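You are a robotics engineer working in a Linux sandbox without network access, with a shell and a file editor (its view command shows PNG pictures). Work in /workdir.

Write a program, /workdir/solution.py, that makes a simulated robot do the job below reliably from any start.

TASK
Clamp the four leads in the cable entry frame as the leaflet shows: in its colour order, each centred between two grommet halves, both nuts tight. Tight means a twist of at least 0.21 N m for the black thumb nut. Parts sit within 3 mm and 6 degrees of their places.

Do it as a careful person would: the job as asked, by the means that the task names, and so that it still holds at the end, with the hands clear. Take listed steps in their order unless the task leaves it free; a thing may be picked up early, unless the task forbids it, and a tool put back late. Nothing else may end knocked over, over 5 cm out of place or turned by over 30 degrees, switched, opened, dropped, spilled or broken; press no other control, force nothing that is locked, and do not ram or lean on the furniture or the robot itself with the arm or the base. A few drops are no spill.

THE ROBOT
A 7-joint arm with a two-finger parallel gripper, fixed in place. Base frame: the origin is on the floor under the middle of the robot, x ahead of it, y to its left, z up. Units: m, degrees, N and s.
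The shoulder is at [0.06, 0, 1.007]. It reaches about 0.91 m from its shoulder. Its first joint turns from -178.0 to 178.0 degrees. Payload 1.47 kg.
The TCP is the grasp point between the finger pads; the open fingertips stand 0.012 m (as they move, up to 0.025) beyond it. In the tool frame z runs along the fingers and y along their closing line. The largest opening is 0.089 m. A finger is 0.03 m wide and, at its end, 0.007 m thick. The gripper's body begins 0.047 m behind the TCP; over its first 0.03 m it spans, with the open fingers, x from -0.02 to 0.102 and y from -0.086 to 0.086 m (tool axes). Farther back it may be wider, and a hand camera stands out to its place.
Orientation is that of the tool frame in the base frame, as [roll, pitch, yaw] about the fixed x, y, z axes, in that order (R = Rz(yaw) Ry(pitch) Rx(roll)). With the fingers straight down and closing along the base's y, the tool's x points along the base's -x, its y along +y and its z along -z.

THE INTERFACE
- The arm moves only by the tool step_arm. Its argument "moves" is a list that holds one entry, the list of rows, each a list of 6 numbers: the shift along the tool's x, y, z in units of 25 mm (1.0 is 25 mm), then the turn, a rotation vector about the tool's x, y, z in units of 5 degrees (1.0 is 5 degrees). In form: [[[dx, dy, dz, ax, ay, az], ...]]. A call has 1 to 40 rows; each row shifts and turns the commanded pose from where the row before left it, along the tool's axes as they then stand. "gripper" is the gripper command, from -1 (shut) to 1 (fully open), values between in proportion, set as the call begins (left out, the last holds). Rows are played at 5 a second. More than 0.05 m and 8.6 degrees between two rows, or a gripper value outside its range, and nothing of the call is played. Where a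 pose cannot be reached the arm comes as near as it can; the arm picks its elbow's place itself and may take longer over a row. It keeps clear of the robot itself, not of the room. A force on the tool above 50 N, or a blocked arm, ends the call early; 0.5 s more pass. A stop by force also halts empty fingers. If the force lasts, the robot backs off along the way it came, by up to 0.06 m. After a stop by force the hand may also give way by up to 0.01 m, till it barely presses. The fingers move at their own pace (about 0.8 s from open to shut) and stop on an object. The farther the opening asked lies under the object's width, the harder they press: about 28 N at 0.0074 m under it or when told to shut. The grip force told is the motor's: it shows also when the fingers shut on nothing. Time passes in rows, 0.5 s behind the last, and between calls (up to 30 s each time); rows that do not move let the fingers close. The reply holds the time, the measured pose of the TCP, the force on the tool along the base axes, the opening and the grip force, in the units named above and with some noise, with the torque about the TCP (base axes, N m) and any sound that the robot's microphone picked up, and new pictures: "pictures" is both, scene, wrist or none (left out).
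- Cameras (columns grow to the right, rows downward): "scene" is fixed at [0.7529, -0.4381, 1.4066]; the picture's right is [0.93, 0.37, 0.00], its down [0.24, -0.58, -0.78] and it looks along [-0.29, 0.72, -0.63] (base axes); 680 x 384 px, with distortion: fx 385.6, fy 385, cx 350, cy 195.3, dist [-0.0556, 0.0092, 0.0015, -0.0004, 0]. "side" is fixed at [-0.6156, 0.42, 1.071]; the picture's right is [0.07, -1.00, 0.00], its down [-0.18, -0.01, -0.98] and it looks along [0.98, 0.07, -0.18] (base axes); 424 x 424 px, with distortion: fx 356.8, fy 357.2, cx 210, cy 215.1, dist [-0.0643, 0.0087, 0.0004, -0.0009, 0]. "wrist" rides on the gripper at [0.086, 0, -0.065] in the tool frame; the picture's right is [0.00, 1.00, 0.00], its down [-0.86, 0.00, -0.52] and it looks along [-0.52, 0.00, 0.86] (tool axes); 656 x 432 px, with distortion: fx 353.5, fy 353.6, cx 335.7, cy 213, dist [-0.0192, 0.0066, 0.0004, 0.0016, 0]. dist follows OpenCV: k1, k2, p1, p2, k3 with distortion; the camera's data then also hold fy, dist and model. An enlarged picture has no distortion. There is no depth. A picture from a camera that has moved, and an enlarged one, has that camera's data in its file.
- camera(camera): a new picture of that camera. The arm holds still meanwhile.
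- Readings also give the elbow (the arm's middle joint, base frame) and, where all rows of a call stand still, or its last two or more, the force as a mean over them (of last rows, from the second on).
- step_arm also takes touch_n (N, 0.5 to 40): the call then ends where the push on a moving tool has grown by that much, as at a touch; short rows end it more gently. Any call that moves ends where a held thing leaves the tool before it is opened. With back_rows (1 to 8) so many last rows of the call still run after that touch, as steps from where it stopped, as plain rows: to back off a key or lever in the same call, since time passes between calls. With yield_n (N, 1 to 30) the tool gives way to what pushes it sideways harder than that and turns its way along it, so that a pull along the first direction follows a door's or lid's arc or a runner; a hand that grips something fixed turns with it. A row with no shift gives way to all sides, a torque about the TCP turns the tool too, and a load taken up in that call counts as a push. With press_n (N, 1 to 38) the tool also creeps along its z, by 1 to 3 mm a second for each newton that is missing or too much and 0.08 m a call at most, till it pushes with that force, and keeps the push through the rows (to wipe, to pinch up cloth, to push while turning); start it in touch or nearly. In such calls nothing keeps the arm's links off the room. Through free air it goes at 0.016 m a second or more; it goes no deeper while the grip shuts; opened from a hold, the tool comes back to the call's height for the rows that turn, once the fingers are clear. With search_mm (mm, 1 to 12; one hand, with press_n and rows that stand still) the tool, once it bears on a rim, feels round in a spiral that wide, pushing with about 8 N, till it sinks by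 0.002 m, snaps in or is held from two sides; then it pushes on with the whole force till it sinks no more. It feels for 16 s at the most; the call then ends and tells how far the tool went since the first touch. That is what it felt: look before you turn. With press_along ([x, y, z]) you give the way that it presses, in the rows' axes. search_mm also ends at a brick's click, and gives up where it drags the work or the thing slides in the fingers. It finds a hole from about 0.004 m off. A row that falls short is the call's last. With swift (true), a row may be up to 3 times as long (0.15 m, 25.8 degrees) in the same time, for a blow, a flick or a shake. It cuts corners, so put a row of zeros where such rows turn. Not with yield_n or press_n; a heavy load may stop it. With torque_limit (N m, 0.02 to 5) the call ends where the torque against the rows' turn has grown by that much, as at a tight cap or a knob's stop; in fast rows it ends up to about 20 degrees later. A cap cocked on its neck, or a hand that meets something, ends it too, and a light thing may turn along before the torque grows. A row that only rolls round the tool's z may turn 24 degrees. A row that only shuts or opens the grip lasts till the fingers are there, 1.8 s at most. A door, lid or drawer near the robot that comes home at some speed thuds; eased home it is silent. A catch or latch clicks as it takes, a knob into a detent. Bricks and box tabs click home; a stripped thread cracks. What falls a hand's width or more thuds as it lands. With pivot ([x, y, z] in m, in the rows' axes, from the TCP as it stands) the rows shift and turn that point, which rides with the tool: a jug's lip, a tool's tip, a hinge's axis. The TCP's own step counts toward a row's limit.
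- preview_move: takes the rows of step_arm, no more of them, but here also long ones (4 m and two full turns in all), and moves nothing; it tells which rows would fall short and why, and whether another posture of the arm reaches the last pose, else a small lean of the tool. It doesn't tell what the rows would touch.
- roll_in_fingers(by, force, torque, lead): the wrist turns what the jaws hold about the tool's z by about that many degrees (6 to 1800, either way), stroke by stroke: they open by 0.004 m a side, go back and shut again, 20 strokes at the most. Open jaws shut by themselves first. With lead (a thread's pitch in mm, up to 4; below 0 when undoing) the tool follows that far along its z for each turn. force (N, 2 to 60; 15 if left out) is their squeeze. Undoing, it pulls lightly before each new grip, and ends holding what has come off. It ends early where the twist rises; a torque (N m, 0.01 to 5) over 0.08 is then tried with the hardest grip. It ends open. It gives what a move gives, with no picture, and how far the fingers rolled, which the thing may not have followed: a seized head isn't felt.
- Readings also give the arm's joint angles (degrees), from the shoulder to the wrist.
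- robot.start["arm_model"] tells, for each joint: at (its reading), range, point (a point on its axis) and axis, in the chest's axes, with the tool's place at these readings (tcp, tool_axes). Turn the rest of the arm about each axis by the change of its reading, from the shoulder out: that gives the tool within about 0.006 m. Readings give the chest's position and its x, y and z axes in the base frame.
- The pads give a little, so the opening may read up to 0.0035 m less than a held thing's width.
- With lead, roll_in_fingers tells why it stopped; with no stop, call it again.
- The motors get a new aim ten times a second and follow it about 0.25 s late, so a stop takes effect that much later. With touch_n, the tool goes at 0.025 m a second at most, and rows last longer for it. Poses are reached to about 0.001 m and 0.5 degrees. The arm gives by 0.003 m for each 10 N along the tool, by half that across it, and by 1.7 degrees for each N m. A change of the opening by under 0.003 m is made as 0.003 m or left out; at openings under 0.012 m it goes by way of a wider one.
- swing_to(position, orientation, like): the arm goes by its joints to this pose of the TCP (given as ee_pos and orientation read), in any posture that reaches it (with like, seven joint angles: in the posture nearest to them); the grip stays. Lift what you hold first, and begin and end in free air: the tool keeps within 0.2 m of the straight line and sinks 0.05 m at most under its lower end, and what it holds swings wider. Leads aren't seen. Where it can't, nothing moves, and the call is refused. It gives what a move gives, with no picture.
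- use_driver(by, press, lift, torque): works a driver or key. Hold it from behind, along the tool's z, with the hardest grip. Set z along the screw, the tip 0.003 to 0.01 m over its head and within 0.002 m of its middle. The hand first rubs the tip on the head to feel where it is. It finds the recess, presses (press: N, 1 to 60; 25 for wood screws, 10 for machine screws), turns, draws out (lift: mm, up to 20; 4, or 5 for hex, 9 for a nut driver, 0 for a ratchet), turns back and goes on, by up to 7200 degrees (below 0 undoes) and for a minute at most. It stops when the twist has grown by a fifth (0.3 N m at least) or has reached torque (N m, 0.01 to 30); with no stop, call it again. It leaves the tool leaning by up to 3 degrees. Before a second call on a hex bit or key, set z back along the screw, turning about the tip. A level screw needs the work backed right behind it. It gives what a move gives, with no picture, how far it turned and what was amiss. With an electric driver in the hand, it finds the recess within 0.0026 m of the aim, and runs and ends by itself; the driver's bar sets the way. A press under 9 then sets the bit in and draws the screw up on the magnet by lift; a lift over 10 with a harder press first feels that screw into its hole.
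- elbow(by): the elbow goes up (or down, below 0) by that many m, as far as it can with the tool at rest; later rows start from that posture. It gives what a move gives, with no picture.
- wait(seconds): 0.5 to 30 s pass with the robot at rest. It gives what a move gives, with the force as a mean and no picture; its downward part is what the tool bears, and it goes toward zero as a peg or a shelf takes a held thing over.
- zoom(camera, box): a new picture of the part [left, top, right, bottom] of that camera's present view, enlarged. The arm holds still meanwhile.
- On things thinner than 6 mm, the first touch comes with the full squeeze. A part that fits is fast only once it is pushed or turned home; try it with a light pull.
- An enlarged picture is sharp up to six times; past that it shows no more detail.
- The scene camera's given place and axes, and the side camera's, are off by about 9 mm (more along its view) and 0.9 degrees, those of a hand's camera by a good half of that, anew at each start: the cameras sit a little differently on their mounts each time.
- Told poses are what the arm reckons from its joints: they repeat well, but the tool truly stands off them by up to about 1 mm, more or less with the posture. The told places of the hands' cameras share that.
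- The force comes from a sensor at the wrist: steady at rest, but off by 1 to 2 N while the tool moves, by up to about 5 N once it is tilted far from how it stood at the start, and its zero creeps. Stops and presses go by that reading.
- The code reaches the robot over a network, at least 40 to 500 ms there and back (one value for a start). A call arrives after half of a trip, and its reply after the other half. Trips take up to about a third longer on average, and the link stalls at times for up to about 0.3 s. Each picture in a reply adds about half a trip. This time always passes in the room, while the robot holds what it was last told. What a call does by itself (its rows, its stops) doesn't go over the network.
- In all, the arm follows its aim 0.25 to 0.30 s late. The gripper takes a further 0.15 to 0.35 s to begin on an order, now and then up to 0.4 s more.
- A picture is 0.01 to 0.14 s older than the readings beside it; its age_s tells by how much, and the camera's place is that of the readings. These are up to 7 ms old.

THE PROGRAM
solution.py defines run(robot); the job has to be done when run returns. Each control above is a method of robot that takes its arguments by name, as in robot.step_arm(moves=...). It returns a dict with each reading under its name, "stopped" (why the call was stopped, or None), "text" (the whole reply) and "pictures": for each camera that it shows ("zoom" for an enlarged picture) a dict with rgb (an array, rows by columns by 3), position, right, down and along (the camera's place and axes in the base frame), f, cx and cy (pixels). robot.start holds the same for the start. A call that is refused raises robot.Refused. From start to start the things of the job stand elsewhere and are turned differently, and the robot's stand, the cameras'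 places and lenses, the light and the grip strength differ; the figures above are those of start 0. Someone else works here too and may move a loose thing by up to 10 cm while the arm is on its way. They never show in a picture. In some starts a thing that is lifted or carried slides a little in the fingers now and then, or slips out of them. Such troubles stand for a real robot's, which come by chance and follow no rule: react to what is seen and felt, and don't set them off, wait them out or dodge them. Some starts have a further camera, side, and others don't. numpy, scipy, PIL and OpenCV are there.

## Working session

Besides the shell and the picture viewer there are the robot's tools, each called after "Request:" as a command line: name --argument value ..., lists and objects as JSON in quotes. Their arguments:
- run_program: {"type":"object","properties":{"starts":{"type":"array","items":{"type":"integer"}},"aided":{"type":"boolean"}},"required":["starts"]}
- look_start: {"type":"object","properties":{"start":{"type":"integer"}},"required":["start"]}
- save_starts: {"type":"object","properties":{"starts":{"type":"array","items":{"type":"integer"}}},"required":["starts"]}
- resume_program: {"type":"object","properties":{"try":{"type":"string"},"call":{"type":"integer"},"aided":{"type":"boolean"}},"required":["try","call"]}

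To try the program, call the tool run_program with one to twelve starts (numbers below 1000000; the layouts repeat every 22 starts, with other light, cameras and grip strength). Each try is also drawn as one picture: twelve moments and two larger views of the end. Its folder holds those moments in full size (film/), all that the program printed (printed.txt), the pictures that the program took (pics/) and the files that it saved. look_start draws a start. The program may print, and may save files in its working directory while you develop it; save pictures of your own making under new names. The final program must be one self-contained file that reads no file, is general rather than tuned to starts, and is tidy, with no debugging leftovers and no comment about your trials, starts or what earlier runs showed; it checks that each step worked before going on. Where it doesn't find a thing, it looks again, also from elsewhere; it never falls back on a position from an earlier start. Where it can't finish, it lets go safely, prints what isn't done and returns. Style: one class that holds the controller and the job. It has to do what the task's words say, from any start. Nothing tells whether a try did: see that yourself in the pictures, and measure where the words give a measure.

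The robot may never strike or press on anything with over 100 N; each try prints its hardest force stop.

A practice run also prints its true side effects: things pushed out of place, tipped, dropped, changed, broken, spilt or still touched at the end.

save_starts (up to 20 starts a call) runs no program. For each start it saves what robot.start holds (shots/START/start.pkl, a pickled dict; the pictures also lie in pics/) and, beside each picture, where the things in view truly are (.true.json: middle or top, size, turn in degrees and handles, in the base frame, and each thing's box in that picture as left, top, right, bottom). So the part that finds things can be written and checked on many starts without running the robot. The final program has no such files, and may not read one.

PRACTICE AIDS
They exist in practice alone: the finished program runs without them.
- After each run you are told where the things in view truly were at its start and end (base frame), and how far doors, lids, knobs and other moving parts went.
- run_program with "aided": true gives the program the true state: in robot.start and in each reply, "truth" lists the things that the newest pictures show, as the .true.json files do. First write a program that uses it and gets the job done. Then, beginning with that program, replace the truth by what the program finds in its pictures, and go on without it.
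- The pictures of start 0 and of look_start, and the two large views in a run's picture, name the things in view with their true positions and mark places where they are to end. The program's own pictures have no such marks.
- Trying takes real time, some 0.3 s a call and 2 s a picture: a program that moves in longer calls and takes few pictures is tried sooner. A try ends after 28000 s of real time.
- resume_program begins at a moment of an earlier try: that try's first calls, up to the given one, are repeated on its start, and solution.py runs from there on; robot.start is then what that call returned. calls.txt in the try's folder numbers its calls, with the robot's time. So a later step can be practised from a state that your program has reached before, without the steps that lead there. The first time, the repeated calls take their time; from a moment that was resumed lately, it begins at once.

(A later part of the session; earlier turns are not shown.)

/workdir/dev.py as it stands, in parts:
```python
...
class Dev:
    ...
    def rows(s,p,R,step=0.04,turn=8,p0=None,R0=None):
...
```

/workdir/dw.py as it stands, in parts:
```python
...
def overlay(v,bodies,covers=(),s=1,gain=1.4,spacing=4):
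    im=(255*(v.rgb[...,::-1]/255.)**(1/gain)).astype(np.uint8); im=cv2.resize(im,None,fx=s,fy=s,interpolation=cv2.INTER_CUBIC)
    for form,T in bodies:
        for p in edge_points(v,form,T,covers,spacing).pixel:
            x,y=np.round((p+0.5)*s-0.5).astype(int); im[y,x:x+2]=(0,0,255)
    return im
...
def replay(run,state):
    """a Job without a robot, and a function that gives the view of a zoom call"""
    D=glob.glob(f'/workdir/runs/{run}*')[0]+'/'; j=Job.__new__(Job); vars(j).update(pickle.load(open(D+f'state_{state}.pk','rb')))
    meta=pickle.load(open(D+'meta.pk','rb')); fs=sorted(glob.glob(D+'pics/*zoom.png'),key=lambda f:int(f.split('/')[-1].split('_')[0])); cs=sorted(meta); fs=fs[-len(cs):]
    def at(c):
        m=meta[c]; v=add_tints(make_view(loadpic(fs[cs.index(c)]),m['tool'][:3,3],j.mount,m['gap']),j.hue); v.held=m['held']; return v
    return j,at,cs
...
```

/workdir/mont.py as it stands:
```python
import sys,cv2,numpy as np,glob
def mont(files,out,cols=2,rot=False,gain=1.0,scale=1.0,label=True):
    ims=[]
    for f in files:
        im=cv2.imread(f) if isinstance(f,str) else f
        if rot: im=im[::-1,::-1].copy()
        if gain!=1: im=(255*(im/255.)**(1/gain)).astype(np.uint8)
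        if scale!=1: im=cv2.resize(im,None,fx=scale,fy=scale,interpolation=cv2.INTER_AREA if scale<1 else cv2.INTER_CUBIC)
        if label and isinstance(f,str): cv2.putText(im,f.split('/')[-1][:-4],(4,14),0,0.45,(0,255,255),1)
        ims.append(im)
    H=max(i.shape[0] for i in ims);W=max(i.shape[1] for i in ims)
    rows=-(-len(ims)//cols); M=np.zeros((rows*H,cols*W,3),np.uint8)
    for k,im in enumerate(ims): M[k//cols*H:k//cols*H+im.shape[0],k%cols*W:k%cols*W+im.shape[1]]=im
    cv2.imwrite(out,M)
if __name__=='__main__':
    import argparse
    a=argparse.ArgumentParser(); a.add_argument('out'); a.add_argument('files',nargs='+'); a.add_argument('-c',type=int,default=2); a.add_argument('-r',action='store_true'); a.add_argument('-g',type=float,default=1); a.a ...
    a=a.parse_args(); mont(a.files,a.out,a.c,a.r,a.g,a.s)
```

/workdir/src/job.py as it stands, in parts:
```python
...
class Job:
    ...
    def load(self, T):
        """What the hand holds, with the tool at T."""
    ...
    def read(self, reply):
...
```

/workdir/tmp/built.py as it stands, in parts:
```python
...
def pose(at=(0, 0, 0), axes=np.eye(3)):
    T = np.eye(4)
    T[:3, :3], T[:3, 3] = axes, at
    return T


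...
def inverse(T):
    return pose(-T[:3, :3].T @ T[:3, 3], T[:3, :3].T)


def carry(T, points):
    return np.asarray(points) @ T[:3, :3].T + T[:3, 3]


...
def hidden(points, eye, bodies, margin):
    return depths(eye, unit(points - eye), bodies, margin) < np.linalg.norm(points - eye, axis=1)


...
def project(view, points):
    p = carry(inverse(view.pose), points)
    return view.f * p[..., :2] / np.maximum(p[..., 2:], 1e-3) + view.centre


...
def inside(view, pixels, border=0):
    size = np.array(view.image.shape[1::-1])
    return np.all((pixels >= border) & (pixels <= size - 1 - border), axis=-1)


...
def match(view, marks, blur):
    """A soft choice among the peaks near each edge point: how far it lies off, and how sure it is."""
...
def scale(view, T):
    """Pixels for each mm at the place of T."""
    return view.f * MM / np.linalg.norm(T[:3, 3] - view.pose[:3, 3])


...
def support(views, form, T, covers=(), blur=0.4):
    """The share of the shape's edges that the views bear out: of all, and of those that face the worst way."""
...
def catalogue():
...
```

```bash
cd /workdir && grep -n -E "lead" runs/043_start100/log.txt | cut -c1-150 | head -50; ls runs/043_start100/ov | sed -n 1,200p | tr '\n' ' ' | cut -c1-2500
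```

```text
63:c242 t359 refit 2 orange lead r61 a83 z24.7 t0 g1.58 d 0.29 -0.30 1.28 0.13 -0.13 0.12
64:c242 t359 plan orange lead 0.0s lean 0/0 extra 12 cost 2 pinch 0 at [  0.  60. -11.]
66:c255 t380 load lead 0.14 0.01 0.08 -0.50 -0.35 -0.03 s0.59 w0.44 gap 20.4
68:c258 t385 load lead 0.25 -0.02 -0.34 -0.44 0.25 -0.04 s0.60 w0.46 gap 20.4
72:c267 t397 refit 1 orange lead r52 a69 z38.9 t1 g1.68 d 0.58 -0.04 1.48 0.74 -0.66 0.17
73:c267 t397 SEAT 4 orange lead 0.30 0.32 1.35 1.00 0.00 0.17
75:c274 t405 refit 2 yellow lead r58 a79 z22.2 t0 g1.60 d 0.07 0.05 1.00 0.41 -0.41 0.13
76:c274 t405 plan yellow lead 0.1s lean 0/0 extra 12 cost 2 pinch 0 at [  0.  60. -11.]
78:c287 t426 load lead 0.99 -0.18 -0.98 0.54 0.10 -0.22 s0.61 w0.44 gap 15.6
80:c290 t430 load lead 0.45 0.03 -0.34 0.51 0.22 0.02 s0.63 w0.44 gap 15.6
86:c296 t439 refit 1 yellow lead r50 a64 z38.6 t1 g1.69 d -0.43 -0.58 1.15 0.78 -0.70 0.20
87:c296 t439 SEAT 5 yellow lead 0.09 -0.51 1.29 1.03 -0.00 0.21
89:c303 t446 refit 2 green lead r76 a93 z12.4 t2 g1.64 d 0.18 -0.76 1.54 -0.14 -0.04 0.09
90:c303 t446 plan green lead 0.0s lean 2/0 extra 12 cost 18 pinch 0 at [ 0. 60. -6.]
92:c316 t467 load lead -0.14 0.15 -0.31 -0.70 0.11 0.06 s0.62 w0.49 gap 20.4
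94:c319 t472 load lead 0.16 -0.03 -0.28 -0.01 0.21 0.03 s0.61 w0.49 gap 20.4
98:c328 t484 refit 1 green lead r49 a58 z39.0 t1 g1.70 d -0.20 0.11 1.17 0.81 -0.72 -0.13
99:c328 t484 SEAT 6 green lead 0.15 -0.19 1.36 1.10 -0.00 -0.11
101:c335 t494 refit 2 white lead r64 a87 z22.3 t0 g1.58 d 0.55 -0.15 1.10 0.02 -0.02 -0.05
102:c335 t494 plan white lead 0.0s lean 0/0 extra 12 cost 2 pinch 0 at [  0.  60. -11.]
104:c348 t517 load lead 1.10 0.10 -1.37 -0.06 0.41 0.06 s0.60 w0.41 gap 15.6
106:c351 t522 load lead 0.52 -0.04 -0.10 0.44 -0.13 -0.01 s0.63 w0.44 gap 15.6
112:c360 t535 refit 1 white lead r49 a53 z39.2 t1 g1.61 d -0.58 -0.36 1.81 0.94 -0.84 0.31
113:c360 t535 SEAT 7 white lead 0.01 -0.80 1.72 1.24 0.00 0.33
164:c495 t738 refit 2 green lead r49 a58 z36.6 t0 g1.56 d -0.33 -0.65 -0.84 -0.19 0.17 0.08
165:c495 t738 refit 2 orange lead r52 a69 z36.5 t0 g1.56 d 0.08 -0.34 -1.03 -0.12 0.11 0.24
166:c495 t738 refit 2 yellow lead r50 a64 z36.5 t0 g1.55 d -0.50 -0.71 -1.02 -0.08 0.07 -0.05
167:c495 t738 refit 2 white lead r49 a53 z36.2 t0 g1.47 d -0.80 -1.21 -1.15 -0.04 0.03 0.34
275:c771 t1467 refit 2 green lead r49 a58 z36.5 t0 g1.54 d -1.37 -1.91 -0.91 -0.15 0.13 0.08
276:c771 t1467 refit 2 orange lead r52 a69 z36.7 t0 g1.55 d 0.21 -0.49 -0.83 -0.12 0.11 0.23
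277:c771 t1467 refit 2 yellow lead r50 a64 z36.5 t0 g1.54 d -0.41 -0.87 -1.00 -0.03 0.02 -0.09
278:c771 t1467 refit 2 white lead r49 a53 z36.3 t0 g1.46 d -0.64 -1.30 -1.15 -0.01 0.01 0.36
0067_refit_half.jpg 0076_pick.jpg 0080_frame.jpg 0083_frame.jpg 0092_refit_half.jpg 0099_refit_half.jpg 0121_refit_half.jpg 0142_refit_half.jpg 0151_pick.jpg 0155_frame.jpg 0158_frame.jpg 0167_refit_half.jpg 0174_refit_half.jpg 0183_pick.jpg 0187_frame.jpg 0190_frame.jpg 0199_refit_half.jpg 0206_refit_half.jpg 0215_pick.jpg 0219_frame.jpg 0222_frame.jpg 0235_refit_half.jpg 0242_refit_lead.jpg 0242_refit_rack.jpg 0251_pick.jpg 0255_frame.jpg 0258_frame.jpg 0267_refit_lead.jpg 0274_refit_lead.jpg 0274_refit_rack.jpg 0283_pick.jpg 0287_frame.jpg 0290_frame.jpg 0296_refit_lead.jpg 0303_refit_lead.jpg 0303_refit_rack.jpg 0312_pick.jpg 0316_frame.jpg 0319_frame.jpg 0328_refit_lead.jpg 0335_refit_lead.jpg 0335_refit_rack.jpg 0344_pick.jpg 0348_frame.jpg 0351_frame.jpg 0360_refit_lead.jpg 0367_refit_half.jpg 0367_refit_tray.jpg 0376_pick.jpg 0380_frame.jpg 0383_frame.jpg 0392_refit_half.jpg 0399_refit_half.jpg 0399_refit_tray.jpg 0408_pick.jpg 0412_frame.jpg 0415_frame.jpg 0424_refit_half.jpg 0431_refit_half.jpg 0440_pick.jpg 0444_frame.jpg 0447_frame.jpg 0453_refit_half.jpg 0460_refit_half.jpg 0469_pick.jpg 0473_frame.jpg 0476_frame.jpg 0488_refit_half.jpg 0495_refit_lead.jpg 0501_refit_bar.jpg 0501_refit_nut.jpg 0501_refit_tray.jpg 0510_pick.jpg 0515_frame.jpg 0518_frame.jpg 0528_refit_bar.jpg 0535_refit_bar.jpg 0541_refit_tray.jpg 0541_refit_washer.jpg 0577_pick.jpg 0589_refit_tray.jpg 0589_refit_washer.jpg 0598_pick.jpg 0602_frame.jpg 0605_frame.jpg 0614_refit_washer.jpg 0621_refit_tray.jpg 0621_refit_washer.jpg 0630_pick.jpg 0634_frame.jpg 0637_frame.jpg 0646_refit_washer.jpg 0653_refit_nut.jpg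 0653_refit_tray.jpg 0662_pick.jpg 0666_frame.jpg 0669_frame.jpg 0677_refit_nut.jpg 0683_refit_nut.jpg 0692_pick.jpg 0696_frame.jpg 0699_frame.jpg 0708_refit_nut.jpg 0725_refit_nut.jpg 0745_refit_nut.jpg 0763_refit_nut.jpg 0771_refit_bar.jpg 0771_refit_lead.jpg 0771_refit_nut.jpg 
```

```bash
cd /workdir && sed -n 160,280p runs/043_start100/log.txt | cut -c1-130 | grep -v -E "tray|washer" | head -90; python3 -c "
import cv2,numpy as np
a=[cv2.imread('runs/043_start100/ov/'+n+'.jpg') for n in ('0495_refit_lead','0771_refit_lead')]
cv2.imwrite('tmp/a.png',np.vstack(a))"
```

```text
c488 t729 refit 1 black half r49 a53 z47.3 t179 g1.63 d -0.62 0.68 0.29 0.44 0.35 0.29
c488 t729 SEAT 11 black half -0.95 0.03 0.22 0.12 0.55 0.31
c488 t729 review 0
c495 t738 find_frame d -0.48 -0.14 -0.05 0.10 0.09 0.01
c495 t738 refit 2 green lead r49 a58 z36.6 t0 g1.56 d -0.33 -0.65 -0.84 -0.19 0.17 0.08
c495 t738 refit 2 orange lead r52 a69 z36.5 t0 g1.56 d 0.08 -0.34 -1.03 -0.12 0.11 0.24
c495 t738 refit 2 yellow lead r50 a64 z36.5 t0 g1.55 d -0.50 -0.71 -1.02 -0.08 0.07 -0.05
c495 t738 refit 2 white lead r49 a53 z36.2 t0 g1.47 d -0.80 -1.21 -1.15 -0.04 0.03 0.34
c501 t750 refit 2 nut r59 a29 z22.9 t3 g1.41 d 7.32 3.14 8.50 1.21 -1.23 -0.06
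c501 t750 refit 2 bar r71 a24 z10.1 t3 g1.67 d 0.25 0.15 -0.04 0.48 0.13 -0.09
c501 t750 plan bar 0.1s lean 6/8 extra 12 cost 27 pinch 0 at [32.   0.  -3.3]
c510 t766 picked d 0.53 -0.09 0.01 -0.00 0.00 0.06 gap 30.0
c515 t775 !load bar -0.72 -0.05 8.62 -0.62 8.50 0.02 s0.64 w0.55 gap 30.0
c515 t775 frame d 0.47 -1.09 0.23 -0.02 -0.03 -0.58 z 0.27 s0.59 w0.56
c518 t778 load bar 0.45 -0.00 0.02 0.26 0.19 0.02 s0.67 w0.55 gap 30.0
c518 t778 frame d 0.15 1.24 -0.25 -0.02 -0.05 0.56 z 0.02 s0.65 w0.62
c524 t790 release at [-0.  -0.3 62.7] F [-0.4 -0.1  0.4] M [10. 38. 12.]
c528 t794 frame d -0.06 -0.11 -0.20 0.01 0.01 -0.09 z -0.18 s0.58 w0.56
c528 t794 refit 1 bar r50 a61 z63.0 t5 g1.42 d -0.63 0.18 0.99 -3.12 3.51 0.22
c535 t803 frame d -0.68 -0.11 0.14 0.00 0.06 0.13 z -0.05 s0.69 w0.66
c535 t803 refit 2 bar r50 a61 z62.8 t0 g1.65 d 0.65 -0.46 -0.21 3.02 -3.23 0.03
c535 t803 SEAT 12 bar 0.86 0.05 0.84 -0.28 0.07 0.21
c541 t810 !perch
c550 t826    after grip z 5.89 F [-1.5, -1.7, 6.1] gap 20.4 1.3
c555 t833    after grip z 5.99 F [-1.6, -2.0, 5.6] gap 20.4 0.4
c560 t840    after grip z 5.69 F [-2.5, -2.8, 7.6] gap 20.4 0.9
c565 t847    after grip z 5.69 F [-1.3, -2.2, 5.5] gap 20.4 0.4
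c570 t854    after grip z 5.80 F [-0.9, -1.1, 5.7] gap 20.8 0.7
c575 t862    after grip z 5.88 F [-0.1, -1.0, 3.5] gap 19.6 6.6
c576 t864    after grip z 5.88 F [0.2, -0.7, 4.3] gap 19.6 15.4
c577 t866 picked d 0.08 0.07 0.08 0.05 -0.02 -0.00 gap 19.6
c580 t877 release at [419.8  78.5  15.8] F [-0.1  0.2  0.1] M [-33.   0.   0.]
c598 t906 picked d 0.05 -0.06 0.27 0.07 0.05 -0.00 gap 20.8
c602 t911 frame d 0.46 -0.12 0.37 -0.06 -0.09 0.01 z 0.32 s0.68 w0.68
c605 t914 frame d -0.01 -0.14 -0.06 0.01 -0.02 -0.06 z 0.26 s0.66 w0.65
c610 t922 release at [-101.2    0.4   77. ] F [ 0.  -0.   0.2] M [-7.  7. 20.]
c614 t926 frame d -0.17 0.48 -0.13 0.00 0.03 0.06 z 0.12 s0.68 w0.66
c630 t951 picked d 0.08 -0.01 0.33 -0.09 0.11 0.00 gap 19.2
c634 t957 frame d 0.15 -0.68 -0.14 0.04 0.03 0.13 z -0.02 s0.71 w0.66
c637 t960 frame d -0.22 0.08 0.04 0.01 0.01 0.03 z 0.02 s0.72 w0.68
c642 t969 release at [100.6   0.   77.5] F [0. 0. 0.] M [0. 0. 0.]
c646 t973 frame d 0.03 0.27 0.32 0.01 0.04 -0.05 z 0.34 s0.73 w0.69
c653 t980 !refit 2 nut r59 a29 z15.4 t1 g0.62 d -7.51 -3.43 -7.46 -2.56 0.87 0.03
c653 t980 plan nut 0.0s lean 1/0 extra 12 cost 4 pinch 0 at [ 0.  0. -9.]
c662 t1000 picked d -0.02 0.28 -1.15 -0.48 -0.62 -0.00 gap 30.0
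c666 t1005 load nut 0.24 -0.01 -0.28 0.01 0.56 -0.20 s0.62 w0.57 gap 30.0
c666 t1005 frame d 0.12 0.32 -0.17 -0.05 -0.11 -0.13 z 0.17 s0.69 w0.68
c669 t1008 load nut -0.12 0.01 0.12 -0.18 -0.45 -0.18 s0.62 w0.56 gap 30.0
c669 t1008 frame d -0.01 -0.35 0.20 0.00 -0.01 -0.03 z 0.37 s0.67 w0.66
c673 t1015 STOP step_arm stopped in row 6: touch
c673 t1015    at [-100.8   -0.1   86.7] F [ 0.1 -0.1  0.5] M [-11.   3.  -0.]
c673 t1015 release at [-100.8   -0.1   86.7] F [ 0.1 -0.1  0.5] M [-11.   3.  -0.]
c677 t1020 frame d -0.02 -0.08 -0.46 -0.01 0.00 0.02 z -0.09 s0.67 w0.64
c677 t1020 refit 1 nut r53 a72 z87.4 t1 g1.65 d -0.00 0.30 0.28 0.93 0.56 -0.00
c677 t1020 SEAT 15 nut -0.18 0.31 8.13 0.33 1.03 0.00
c683 t1027 refit 2 nut r63 a8 z9.1 t0 g1.59 d 0.12 0.09 1.21 -0.04 -0.53 -0.00
c683 t1027 plan nut 0.0s lean 0/0 extra 12 cost 11 pinch 0 at [ 0.  0. -6.]
c692 t1043 picked d 0.21 -0.09 -0.46 -0.38 -0.49 0.00 gap 29.2
c696 t1049 load nut -0.17 0.02 0.04 0.28 0.34 -0.14 s0.68 w0.58 gap 29.2
c696 t1049 frame d 0.09 0.02 -0.18 0.04 0.06 0.13 z -0.27 s0.70 w0.64
c699 t1052 load nut 0.07 -0.04 -0.07 -0.04 -0.01 -0.23 s0.69 w0.61 gap 29.2
c699 t1052 frame d 0.03 -0.18 0.01 0.00 -0.02 0.04 z -0.25 s0.73 w0.68
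c704 t1060 STOP step_arm stopped in row 5: touch
c704 t1060    at [101.4  -0.1  87.2] F [-0.1  0.   0.4] M [35.  2. -0.]
c704 t1060 release at [101.4  -0.1  87.2] F [-0.1  0.   0.4] M [35.  2. -0.]
c708 t1064 frame d 0.04 -0.12 0.09 -0.00 0.01 -0.15 z -0.16 s0.73 w0.69
c708 t1064 refit 1 nut r49 a49 z87.4 t1 g1.65 d 0.20 0.00 0.87 0.54 -0.40 -0.00
c708 t1064 SEAT 16 nut 0.09 0.53 8.19 0.68 0.05 -0.00
c708 t1064 tighten
c713 t1068 frame d 0.10 0.04 -0.06 0.00 -0.01 -0.01 z -0.22 s0.74 w0.70
c716 t1136 roll 1060.0 7 [0.3785, 0.3686, 0.8457] 160.1 [0.08, 0.09, -0.01]
c717 t1197 roll 900.0 6 [0.3782, 0.3685, 0.8425] 161.2 [0.05, 0.06, -0.01]
c718 t1232 STOP roll_in_fingers the twist at the wrist rose to the torque asked for
c718 t1232 roll 197.0 4 [0.3782, 0.3692, 0.8417] -37.7 [0.03, 0.08, -0.01]
c725 t1240 frame d -0.26 0.27 0.13 0.00 0.05 -0.17 z -0.09 s0.67 w0.67
c725 t1240 refit 2 nut r49 a49 z79.7 t1 g1.64 d -0.24 0.21 0.55 0.49 -0.14 -0.00
c725 t1240 SEAT 16 nut -0.12 0.02 0.51 0.45 0.17 -0.00
c725 t1240 tighten
c730 t1246 frame d 0.32 -0.06 -0.01 -0.05 -0.08 -0.01 z -0.10 s0.66 w0.62
c736 t1318 roll 1070.0 7 [0.2282, 0.5038, 0.8457] 170.1 [0.09, 0.07, -0.01]
c737 t1380 roll 890.0 6 [0.2275, 0.5035, 0.8425] 162.9 [0.1, 0.07, -0.02]
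c738 t1414 STOP roll_in_fingers the twist at the wrist rose to the torque asked for
c738 t1414 roll 207.0 4 [0.2279, 0.5039, 0.8416] -23.3 [0.11, 0.09, -0.01]
c745 t1422 frame d -0.46 -0.02 -0.10 0.05 0.07 0.05 z -0.20 s0.66 w0.59
c745 t1422 refit 2 nut r53 a72 z80.3 t1 g1.61 d -0.31 0.12 1.00 0.47 0.41 -0.00
c745 t1422 SEAT 15 nut 0.05 0.04 0.97 0.02 0.55 0.00
c745 t1422 tighten
c750 t1427 frame d 0.43 -0.06 0.22 0.00 -0.04 0.12 z 0.02 s0.74 w0.71
c756 t1449 STOP roll_in_fingers the twist at the wrist rose to the torque asked for
c756 t1449 roll 15.0 2 [0.3776, 0.3682, 0.8419] 18.3 [0.1, 0.06, 0.0]
```

View /workdir/tmp/a.png

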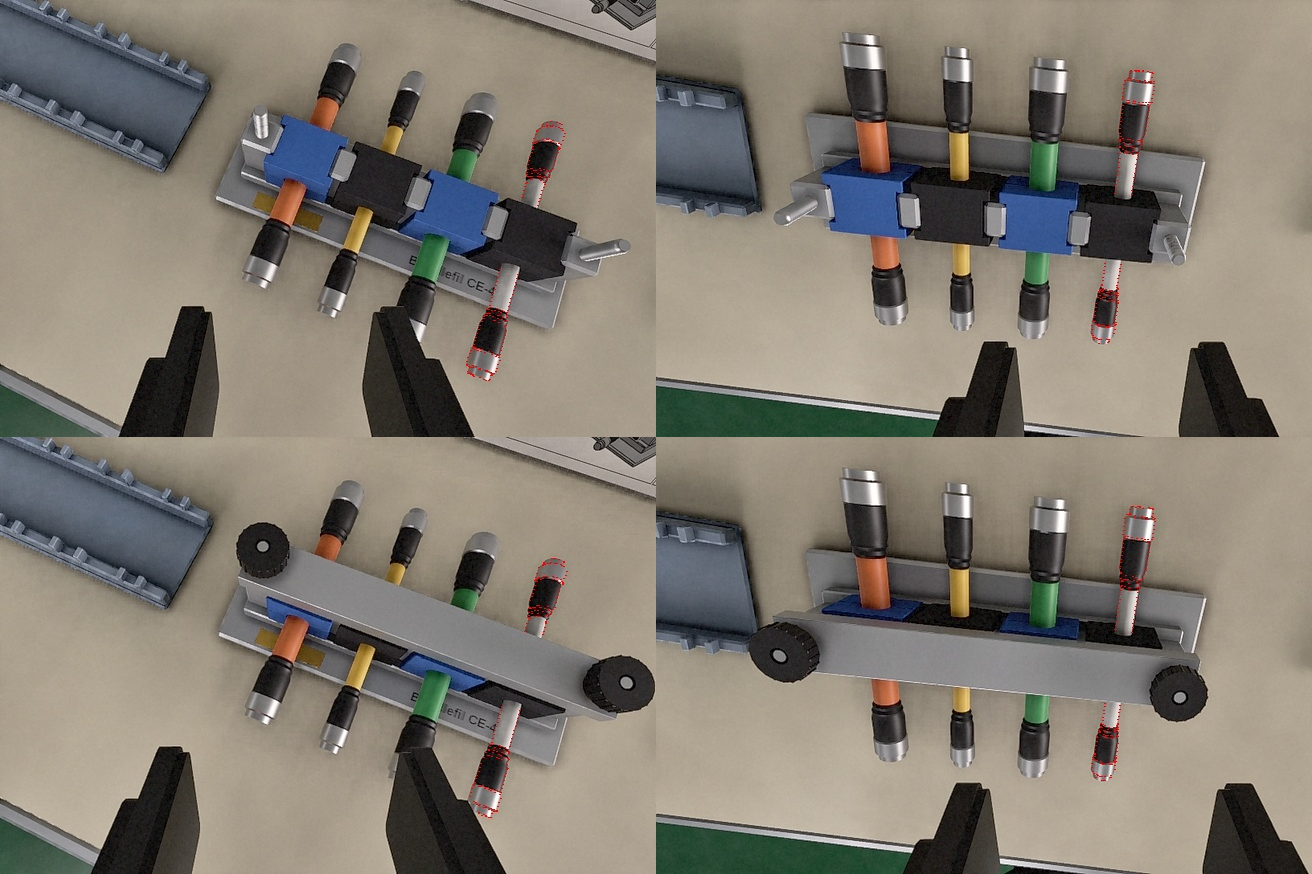

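```bash
cd /workdir && cat > t_ly.py <<'E'
from dw import *
import re
def track(run):
    D=glob.glob(f'/workdir/runs/{run}')[0]+'/'
    st=max(int(f.split('_')[-1][:-3]) for f in glob.glob(D+'state_*.pk'))
    j,at,cs=replay(run,st); meta=pickle.load(open(D+'meta.pk','rb')); K=catalogue()
    tt={int(a):int(b) for a,b in re.findall(r'^c(\d+) t(\d+)',open(D+'log.txt').read(),re.M)}
    print('==',run)
    for c in cs:
        m=meta[c]; th=[Record(name=n,role=K[n].role,form=K[n].forms[i],T=T,seat=s) for n,i,T,s in m['things']]
        leads=[t for t in th if t.role=='lead' and t.seat]
        if not leads: continue
        F=[t for t in th if t.name=='frame'][0]
        v=at(c)
        if not inside(v,project(v,carry(F.T,[(x*MM,0,.03) for x in(-72,0,72)]))).any() or scale(v,F.T)<1.3: continue
        if m['held']: v.covers.append((([t for t in th if t.name==m['held'][0]][0]).form,v.tool@m['held'][1]))
        seated=[t for t in th if t.seat]
        F.form.riders=[(t.form,inverse(F.T)@t.T) for t in seated]
        FT=fit([v],F.form,F.T,(3,3,.3,.05,.05,2),FINER); q=support([v],F.form,FT)
        if q[1]<.4: continue
        out=[]
        for col in LEAD_COLOURS:
            t=[t for t in leads if t.name.startswith(col)]
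            if not t: out.append('   -  '); continue
            t=t[0]; T=FT@inverse(F.T)@t.T
            cov=[(u.form,FT@inverse(F.T)@u.T) for u in seated if u is not t]+[(Record(**{**vars(F.form),'riders':[]}),FT)]
            e=inside(v,project(v,carry(T,[(0,-.084,0),(0,.084,0)])),3)&~hidden(carry(T,[(0,-.084,.005),(0,.084,.005)]),v.pose[:3,3],v.covers,0)
            if not e.any(): out.append('   -  '); continue
            U=max((fit([v],t.form,pose(FT[:3,1]*y*MM)@T,(.3,3,.05,.1,.1,.5),FINER,cov,axes=FT[:3,:3]) for y in(0,-4,4)),key=lambda U:support([v],t.form,U,cov,.25)[0])
            out.append('%5.1f%s'%((inverse(FT)@U)[1,3]/MM,'*' if e.all() else ' '))
        if any(o.strip()!='-' for o in out): print(c,tt.get(c,''),len(seated),*out,m['held'] and m['held'][0] or '')
for r in sys.argv[1:]: track(r)
E
./py t_ly.py 043_start100 > tmp/o1 2>&1 & ./py t_ly.py 043_start96 > tmp/o2 2>&1; wait; cat tmp/o1 tmp/o2
```

```text
== 043_start100
271  5  -0.3     -      -      -   
274 405 5  -0.5     -      -      -   
287 426 5   0.2     -      -      -   yellow lead
290 430 5   0.0     -      -      -   yellow lead
296 439 5  -0.1     -      -      -   
316 467 6  -0.2   -0.9     -      -   green lead
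319 472 6  -0.0   -0.7     -      -   green lead
328 484 6    -    -0.7     -      -   
348 517 7  -0.2   -0.8   -0.6     -   white lead
351 522 7    -    -0.7   -0.5     -   white lead
360 535 7    -      -    -0.6     -   
380 567 8  -0.3*  -1.1*  -0.6*    -   blue half
383 571 8  -0.6*  -0.8*    -      -   blue half
392 584 8    -    -1.7     -      -   
412 616 9  -0.4   -1.0*  -0.8*  -1.3* black half
415 620 9    -    -1.2   -0.8*    -   black half
424 634 9    -      -    -1.3     -   
444 662 10    -      -    -0.7*  -1.6* blue half
447 667 10    -      -    -1.0*  -1.4* blue half
453 676 10    -      -      -    -2.1  
473 707 11    -      -    -0.8*  -1.4* black half
476 711 11    -      -      -    -1.8  black half
492  12  -0.4*  -1.0*  -0.9   -1.6* 
495 738 12  -0.1*  -0.8*  -0.5*  -1.3* 
515 775 12   0.1*  -0.3*   0.3*    -   bar
518 778 12   0.1*  -1.0*  -0.8*  -2.0  bar
602 911 13    -    -0.7     -      -   washer
634 957 14    -      -    -0.3     -   washer
666 1005 15    -    -1.1     -      -   nut
669 1008 15    -    -0.6     -      -   nut
677 1020 15   0.1     -      -      -   
696 1049 16    -    -0.1   -0.4     -   nut
699 1052 16    -      -    -0.3     -   nut
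708 1064 16    -      -    -0.5     -   
713 1068 17    -      -    -0.5   -1.4  
730 1246 17  -0.0     -      -      -   
742  16  -0.6     -      -      -   
750 1427 17    -      -    -2.1   -1.3  
768  17  -0.4*  -1.1*  -2.8   -1.7* 
771 1467 17  -0.1*  -0.8*  -2.1*  -1.3* 
== 043_start96
268  5  -1.3     -      -      -   
271 446 5  -0.9     -      -      -   
284 474 5  -0.6     -      -      -   yellow lead
287 480 5  -0.5     -      -      -   yellow lead
296 495 5  -0.6     -      -      -   
300  5  -1.0*    -      -      -   
303 504 5  -0.7*    -      -      -   
322 538 6  -0.6   -0.9     -      -   green lead
325 544 6  -0.6     -      -      -   green lead
334 558 6  -0.4   -0.9     -      -   
354 592 7  -0.5   -0.9    0.2     -   white lead
357 597 7    -    -0.9    0.2     -   white lead
366 611 7    -    -0.2    0.1     -   
386 644 8  -0.9*  -1.2*   0.1*    -   blue half
389 649 8  -0.9*  -1.3*    -      -   blue half
398 661 8  -0.9*  -1.5*    -      -   blue half
420 695 8  -0.9*  -1.4*    -      -   blue half
439 724 8  -0.9*  -1.6*    -      -   blue half
445 734 8    -    -1.8*    -      -   
465 767 9  -0.8*  -1.3*  -0.2*  -1.2* black half
468 771 9    -    -1.3*  -0.3*    -   black half
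482 792 9    -    -1.2*  -0.5*    -   black half
497 817 9    -      -    -0.4*    -   
517 851 10    -    -1.2*  -0.2*  -1.4* blue half
520 856 10    -      -    -0.1*  -1.6* blue half
529 870 10    -      -      -    -1.5* 
549 902 11    -      -    -2.2*  -1.6* black half
552 907 11    -      -      -    -1.6* black half
587 967 12  -0.5*  -1.2*  -2.4   -2.5  bar
617 1013 12  -3.5*  -7.2*  -6.0*  -3.9  bar
620 1017 12  -3.4*  -7.2*  -6.3   -4.5  bar
650 1063 12  -0.7*  -7.3*  -6.8*  -2.1  bar
653 1067 12  -0.6*  -7.4*  -7.0   -2.8  bar
```

```bash
cd /workdir && awk '{c=substr($1,2)+0; if(c>=500&&c<=705)print}' runs/043_start96/log.txt | cut -c1-150; ls runs/043_start96/ov | awk -F_ '$1>=517&&$1<=700' | tr '\n' ' '
```

```text
c504 t827 refit 2 blue half r47 a-51 z8.9 t180 g1.67 d -0.64 -0.45 0.55 2.23 1.00 0.09
c504 t827 plan blue half 0.0s lean 0/0 extra 12 cost 10 pinch 0 at [0. 0. 0.]
c513 t844 picked d -0.01 0.11 -0.29 0.24 0.01 -0.06 gap 32.8
c517 t851 load half -0.13 -0.05 0.14 0.04 -0.30 0.14 s0.63 w0.62 gap 32.8
c517 t851 frame d -0.11 0.08 -0.02 0.02 -0.05 0.05 z 0.01 s0.72 w0.64
c520 t856 load half -0.06 0.02 0.26 -0.04 0.21 0.03 s0.63 w0.59 gap 32.8
c520 t856 frame d -0.02 0.19 0.00 -0.01 0.03 -0.04 z 0.01 s0.70 w0.56
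c525 t866 release at [23.6  0.  46.3] F [ 0.3 -0.2  1.6] M [45. 28. -0.]
c529 t870 frame d 0.22 0.45 0.03 -0.03 0.07 0.28 z 0.04 s0.72 w0.60
c529 t870 refit 1 blue half r38 a-7 z46.7 t180 g1.70 d 0.17 -0.34 -0.27 0.09 0.07 0.10
c529 t870 SEAT 10 blue half -0.46 -0.26 -0.27 -0.06 -0.15 -0.18
c536 t879 refit failed 2 tray r59 a-36 z-0.4 t0 g0.00 d 0.00 0.00 0.00 0.00 0.00 0.00
c536 t879 refit 2 black half r59 a-52 z8.2 t180 g1.52 d -0.51 -0.61 0.57 -1.09 -0.66 0.04
c536 t879 plan black half 0.0s lean 0/0 extra 12 cost 1 pinch 0 at [0. 0. 2.]
c545 t897 picked d -0.03 -0.04 0.62 0.15 -0.17 -0.01 gap 32.8
c549 t902 load half -0.14 0.05 0.14 0.06 -0.10 -0.16 s0.59 w0.55 gap 32.8
c549 t902 frame d -0.00 0.10 0.21 0.05 -0.06 0.01 z 0.25 s0.69 w0.51
c552 t907 load half -0.02 -0.01 0.11 0.12 0.25 -0.00 s0.61 w0.60 gap 32.8
c552 t907 frame d 0.22 0.25 -0.29 -0.01 -0.03 0.02 z -0.04 s0.74 w0.64
c554 t913 release at [71.8  0.  46.1] F [ 0.2 -0.2  0.6] M [-26.  35.  10.]
c558 t917 frame d -0.23 -0.05 0.33 -0.01 0.10 -0.01 z 0.29 s0.71 w0.60
c558 t917 refit 1 black half r33 a-8 z47.0 t180 g1.67 d 0.91 -0.05 0.08 0.04 -0.13 0.04
c558 t917 SEAT 11 black half -0.77 0.09 -0.12 -0.03 0.03 0.05
c558 t917 review 0
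c565 t925 find_frame d -0.23 -0.18 -0.28 -0.03 -0.02 0.05
c565 t925 refit 2 orange lead r47 a-5 z36.0 t0 g1.55 d -0.05 0.87 -1.53 0.18 -0.00 0.09
c565 t925 refit 2 green lead r38 a-6 z35.5 t0 g1.57 d 0.14 2.34 -1.92 0.12 -0.00 -0.06
c565 t925 refit 2 white lead r33 a-7 z35.5 t0 g1.40 d -0.13 1.62 -1.76 0.01 0.00 -0.13
c565 t925 refit 2 yellow lead r43 a-6 z35.9 t0 g1.55 d 0.33 1.31 -1.59 0.07 -0.00 -0.17
c571 t937 !frame d -2.68 -0.84 0.04 0.07 -0.10 -0.14 z 0.06 s0.61 w0.59
c571 t937 refit 2 tray r59 a-36 z-0.8 t0 g1.45 d -1.00 -0.41 -0.41 -0.05 -0.04 -0.22
c571 t937 refit 2 bar r58 a-23 z16.1 t5 g1.62 d -0.05 -0.90 -0.66 -0.13 -2.29 0.14
c571 t937 plan bar 0.1s lean 5/0 extra 12 cost 15 pinch 0 at [28.  0. -5.]
c580 t957 picked d -0.07 -0.13 -0.02 0.01 0.00 -0.03 gap 30.0
c584 t964 load bar 0.19 0.05 -0.88 1.58 -0.46 0.01 s0.69 w0.66 gap 30.0
c584 t964 !frame d 2.99 0.43 -0.05 -0.03 0.01 -0.01 z 0.01 s0.70 w0.67
c587 t967 load bar 0.01 -0.09 0.03 1.10 0.10 0.03 s0.69 w0.68 gap 30.0
c587 t967 frame d -0.08 0.49 0.22 0.04 0.01 0.13 z 0.23 s0.66 w0.65
c593 t981 release at [-0.4 -0.  63.4] F [0.1 0.  3.1] M [   1. -283.   10.]
c597 t985 frame d -0.00 -0.34 -0.23 -0.05 -0.01 -0.07 z 0.01 s0.71 w0.62
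c597 t985 refit 1 bar r40 a-6 z63.6 t6 g1.58 d 0.21 -0.04 1.35 -6.12 0.29 0.41
c604 t993 frame d -0.15 -0.04 -0.33 0.05 0.03 0.04 z -0.32 s0.73 w0.66
c604 t993 refit 2 bar r40 a-6 z64.5 t2 g1.59 d 1.72 0.38 0.89 4.39 -0.52 0.01
c604 t993 plan bar 0.1s lean 2/0 extra 12 cost 8 pinch 0 at [28.  0. -5.]
c613 t1010 picked d -1.50 -0.17 -0.01 0.00 0.00 -0.03 gap 30.0
c617 t1013 load bar -1.20 0.02 -0.55 1.56 -1.16 0.12 s0.69 w0.67 gap 30.0
c617 t1013 frame d 0.02 0.12 0.45 -0.03 -0.01 -0.16 z 0.13 s0.70 w0.69
c620 t1017 load bar -0.00 -0.05 -0.12 1.17 -0.02 0.01 s0.68 w0.66 gap 30.0
c620 t1017 frame d -0.06 0.41 -0.17 0.03 -0.02 0.14 z -0.04 s0.65 w0.64
c626 t1030 release at [-0.7 -0.2 64.1] F [-0.5 -0.2  1.3] M [  16. -222.  -15.]
c630 t1035 frame d 0.05 -0.31 0.10 -0.04 -0.00 -0.06 z 0.07 s0.71 w0.63
c630 t1035 refit 1 bar r40 a-6 z63.9 t8 g1.56 d 0.74 -0.12 1.91 -7.92 0.24 0.26
c637 t1043 frame d -0.03 0.38 -0.41 0.04 -0.00 0.09 z -0.34 s0.70 w0.59
c637 t1043 refit 2 bar r40 a-6 z63.8 t1 g1.60 d -0.37 0.12 -0.07 7.57 -0.58 -0.05
c637 t1043 plan bar 0.1s lean 1/0 extra 12 cost 7 pinch 0 at [28.  0. -5.]
c646 t1060 picked d 0.21 0.29 -0.00 -0.00 0.01 0.03 gap 30.0
c650 t1063 load bar -0.70 -0.00 -1.15 0.36 -0.47 -0.03 s0.68 w0.66 gap 30.0
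c650 t1063 frame d 0.22 -0.07 0.28 -0.02 -0.00 -0.15 z -0.06 s0.71 w0.68
c653 t1067 load bar -0.01 -0.03 0.01 0.42 0.00 0.02 s0.68 w0.66 gap 30.0
c653 t1067 frame d -0.10 0.09 0.22 -0.01 0.01 0.18 z 0.16 s0.65 w0.64
c658 t1078 release at [-0.2  0.1 63.9] F [-0.2 -0.3  2.3] M [ -21. -219.  -32.]
c662 t1083 frame d -0.13 -0.24 -0.23 -0.02 -0.01 -0.09 z -0.06 s0.71 w0.58
c662 t1083 refit 1 bar r40 a-6 z64.6 t10 g1.58 d 0.13 -0.56 2.44 -10.14 0.20 -0.26
c662 t1083 !recover 4
c666 t1090 review 4
c672 t1097 find_frame d -0.39 -0.19 0.16 -0.07 0.02 0.05
c672 t1097 refit 2 orange lead r47 a-5 z36.5 t0 g1.53 d -0.24 0.75 -1.00 -0.06 0.00 -0.03
c672 t1097 refit 2 green lead r38 a-6 z36.2 t0 g1.56 d -0.05 6.97 -1.32 0.01 -0.00 0.27
c672 t1097 refit 2 white lead r33 a-7 z36.0 t0 g1.33 d -0.16 1.83 -1.50 -0.25 0.00 -0.05
c672 t1097 refit 2 yellow lead r43 a-5 z36.4 t0 g1.55 d 0.22 7.38 -1.09 0.01 0.00 -0.26
c672 t1097 refit 2 blue half r47 a-5 z49.0 t180 g1.45 d -0.24 0.48 1.90 -0.40 0.14 -0.01
c672 t1097 refit 2 blue half r38 a-7 z48.1 t179 g1.45 d 0.53 0.19 1.01 0.51 0.42 0.81
c672 t1097 !refit failed 2 black half r33 a-7 z47.1 t180 g1.10 d 0.00 0.00 0.00 0.00 0.00 0.00
c672 t1097 !refit failed 2 black half r43 a-6 z47.1 t180 g0.98 d 0.00 0.00 0.00 0.00 0.00 0.00
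c678 t1109 !TROUBLE see_frame the frame is not where it was
c678 t1109 !recover 5
c681 t1115 review 5
c687 t1120 find_frame d 0.03 0.12 -0.27 0.08 0.01 0.03
c687 t1120 refit 2 orange lead r47 a-5 z36.6 t0 g1.54 d -0.36 0.77 -0.67 0.11 -0.00 -0.06
c687 t1120 refit 2 white lead r33 a-7 z36.0 t0 g1.31 d -0.38 1.97 -1.17 -0.04 0.00 -0.10
c687 t1120 refit 2 blue half r47 a-5 z48.4 t179 g1.37 d -0.09 0.60 1.52 -0.51 0.32 -0.11
c687 t1120 refit 2 blue half r38 a-7 z47.4 t179 g1.43 d 0.19 0.24 0.56 0.54 0.88 0.39
c687 t1120 !refit 2 black half r33 a-7 z27.4 t172 g1.20 d -0.89 0.38 -1.39 172.54 -1.07 4.97
c687 t1120 refit 2 black half r43 a-6 z31.0 t169 g1.30 d 0.36 1.01 2.12 169.33 -1.77 -4.01
c693 t1132 !TROUBLE see_frame the frame is not where it was
c693 t1132 !recover 6
c696 t1138 review 6
c702 t1143 !TROUBLE find_frame the frame is not to be seen
c702 t1143 !recover 7
c705 t1149 !survey 7
0517_frame.jpg 0520_frame.jpg 0529_refit_half.jpg 0536_refit_half.jpg 0536_refit_tray.jpg 0545_pick.jpg 0549_frame.jpg 0552_frame.jpg 0558_refit_half.jpg 0565_refit_lead.jpg 0571_refit_bar.jpg 0571_refit_tray.jpg 0580_pick.jpg 0584_frame.jpg 0587_frame.jpg 0597_refit_bar.jpg 0604_refit_bar.jpg 0613_pick.jpg 0617_frame.jpg 0620_frame.jpg 0630_refit_bar.jpg 0637_refit_bar.jpg 0646_pick.jpg 0650_frame.jpg 0653_frame.jpg 0662_refit_bar.jpg 0672_refit_half.jpg 0672_refit_lead.jpg 0687_refit_half.jpg 0687_refit_lead.jpg 
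```

```bash
cd /workdir && cat > t_a.py <<'E'
from dw import *
j,at,cs=replay('043_start96',1188)
ims=[overlay(at(c),[],gain=1.5) for c in (562,565,587,597,604,617)]
cv2.imwrite('tmp/a.png',np.vstack([np.hstack(ims[i:i+2]) for i in (0,2,4)]))
E
./py t_a.py
```

```text
(no output)
```

View /workdir/tmp/a.png

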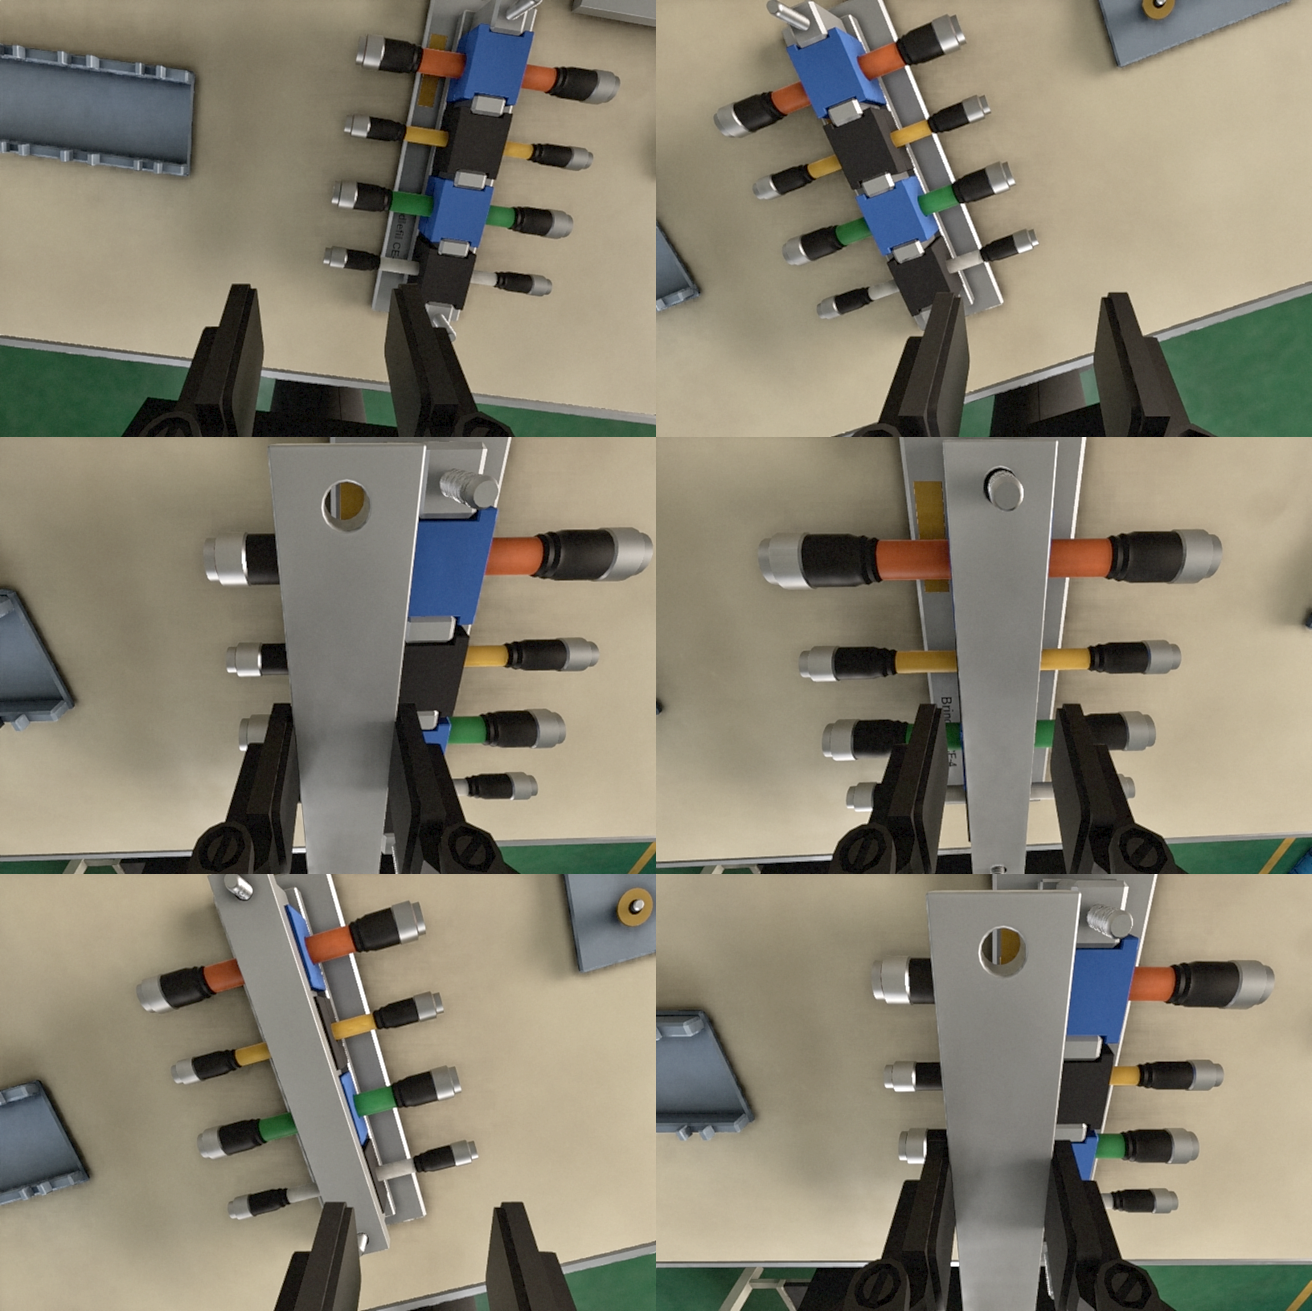

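```bash
cd /workdir && sed -i 's/seated=\[t for t in th if t.seat\]/seated=[t for t in th if t.seat or t.role=="bar" and not m["held"] and apart(t.T,F.T)[0]<.08]/; s/if q\[1\]<.4: continue/if q[1]<.3: continue/' t_ly.py && ./py t_ly.py 043_start96 | awk '$1>=520'; sed -n 590,620p runs/043_start96/calls.txt | cut -c1-200
```

```text
== 043_start96
520 856 10    -      -    -0.1*  -1.6* blue half
529 870 10    -      -      -    -1.5* 
549 902 11    -      -    -2.2*  -1.6* black half
552 907 11    -      -      -    -1.6* black half
584 964 12  -1.0*  -1.3*  -2.8*  -2.6  bar
587 967 12  -0.5*  -1.2*  -2.4   -2.5  bar
597 985 13  -0.8*  -1.2*  -2.2*    -   
601  13  -0.7*  -1.2*  -2.2*  -1.4* 
604 993 13  -0.8*  -1.3*  -2.3*  -1.6* 
609  13  -0.7*  -1.2*  -2.2*    -   
617 1013 12  -3.5*  -7.2*  -6.0*  -3.9  bar
620 1017 12  -3.4*  -7.2*  -6.3   -4.5  bar
630 1035 13  -3.5*  -7.2*  -6.1*    -   
634  13  -3.6*  -7.4*  -6.2*  -3.7* 
637 1043 13  -3.6*  -7.3*  -6.1*  -3.6* 
642  13  -3.6*  -7.2*  -6.1*    -   
650 1063 12  -0.7*  -7.3*  -6.8*  -2.1  bar
653 1067 12  -0.6*  -7.4*  -7.0   -2.8  bar
662 1083 13  -0.7*  -7.3*  -6.9*    -   
672 1097 13  -0.8*  -7.4*  -7.0*  -1.8* 
675  9  -0.9*    -      -      -   
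678 1109 9  -0.6     -      -    -1.8  
684  9  -0.8*    -      -    -2.0* 
590 973.5 s step_arm
591 975.1 s step_arm
592 976.8 s step_arm
593 980.6 s step_arm
594 982.0 s step_arm
595 984.0 s step_arm
596 985.1 s step_arm
597 985.4 s zoom
598 987.5 s step_arm
599 988.8 s swing_to
600 989.9 s step_arm
601 990.2 s zoom
602 991.9 s swing_to
603 992.9 s step_arm
604 993.2 s zoom
605 996.4 s step_arm
606 998.0 s swing_to
607 999.6 s step_arm
608 1000.7 s step_arm
609 1001.0 s zoom
610 1003.2 s step_arm
611 1005.4 s step_arm
612 1007.6 s step_arm
613 1009.6 s step_arm
614 1010.9 s step_arm
615 1012.0 s swing_to
616 1013.0 s step_arm
617 1013.3 s zoom
618 1015.6 s step_arm
619 1016.6 s step_arm
620 1016.9 s zoom
```

```bash
cd /workdir && (./py t_ly.py 043_start89 043_start91 043_start93 043_start95 043_start98 > tmp/o1 2>&1 & ./py t_ly.py 043_start102 043_start103 043_start104 043_start105 043_start109 > tmp/o2 2>&1; wait); cat > tmp/sum.py <<'E'
import re,numpy as np,sys
txt=''.join(open(f).read() for f in sys.argv[1:])
for blk in txt.split('== ')[1:]:
    L=blk.strip().split('\n'); print(L[0]); rows=[]
    for l in L[1:]:
        m=re.match(r'(\d+) (\d*) (\d+) (.{6}) (.{6}) (.{6}) (.{6})',l+'   ')
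        if m: rows.append((int(m[1]),int(m[3]),[np.nan if x.strip()=='-' else float(x.strip(' *')) for x in m.groups()[3:]]))
    for k,col in enumerate('oygw'):
        st=[[],[],[],[],[]]
        for c,n,v in rows:
            if np.isfinite(v[k]): st[0 if n<=8+k else 1 if n<=12 else 2 if n<=17 else 3].append(v[k])
        last=[v[k] for c,n,v in rows[-2:] if np.isfinite(v[k])]
        print('  ',col,' '.join('%5.1f'%np.median(s) if s else '    -' for s in st[:3]),' end',last)
E
python3 tmp/sum.py tmp/o1 tmp/o2
```

```text
043_start89
   o   0.4   0.3   0.2  end [0.4]
   y  -0.2  -0.5  -0.2  end [-0.1]
   g   1.1   0.7   1.2  end [1.2, 1.2]
   w  -0.8  -2.4  -0.8  end [-0.7]
043_start91
   o  -0.3  -0.4  -0.4  end [-0.4, -0.5]
   y   0.8   0.7   0.6  end [0.6, 0.6]
   g   0.8   0.7   0.6  end [0.5, 0.6]
   w   1.3   1.6   1.3  end [1.3, 1.4]
043_start93
   o   0.1   0.2   0.2  end [-0.0, 0.2]
   y  -0.8  -0.6  -0.8  end [-0.9, -0.9]
   g   0.3   0.3   0.3  end [-0.3, 0.6]
   w  -1.4  -1.4  -1.5  end [-1.5, -1.5]
043_start95
   o   0.3   0.9   0.7  end [0.8]
   y   0.7   1.5   1.4  end []
   g  -0.8  -1.9  -1.9  end []
   w   1.2   1.1   1.1  end [0.8]
043_start98
   o  -0.2   0.0   0.0  end []
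   y   0.8   1.1   1.0  end []
   g  -0.8  -0.2  -0.5  end []
   w   1.0   1.5   1.1  end [1.0, 1.3]
043_start102
   o  -0.2  -0.3   0.0  end [-0.4, -0.4]
   y  -0.4  -0.6  -0.4  end [-0.6, -0.7]
   g   0.4   0.7   0.9  end [0.4, 0.5]
   w  -2.1  -1.9  -1.8  end [-2.0, -2.1]
043_start103
   o  -1.2  -1.2  -1.4  end [-1.7, -1.2]
   y  -0.3  -0.5  -0.4  end [-0.4]
   g  -0.5  -0.4   0.5  end [-0.2]
   w  -0.8  -1.1  -0.6  end [-0.7]
043_start104
   o  -0.5  -1.0  -0.6  end [-0.3, -0.8]
   y   0.2  -0.2  -0.1  end [0.1, -0.3]
   g   1.4   1.2   1.2  end [1.3, 1.2]
   w  -1.6  -1.4  -1.5  end [-1.6, -1.4]
043_start105
   o  -0.2  -0.4   0.1  end [-0.2, -0.4]
   y  -0.2  -0.2  -0.1  end [-0.1, -0.6]
   g   0.9   0.9   0.8  end [1.0, 0.7]
   w  -1.2  -1.2  -0.8  end [-1.1, -1.2]
043_start109
   o   0.0   0.5   0.5  end [0.8]
   y   0.4   0.6   0.6  end []
   g   0.7   0.6   0.7  end []
   w   0.7   0.7   0.7  end [0.4]
```

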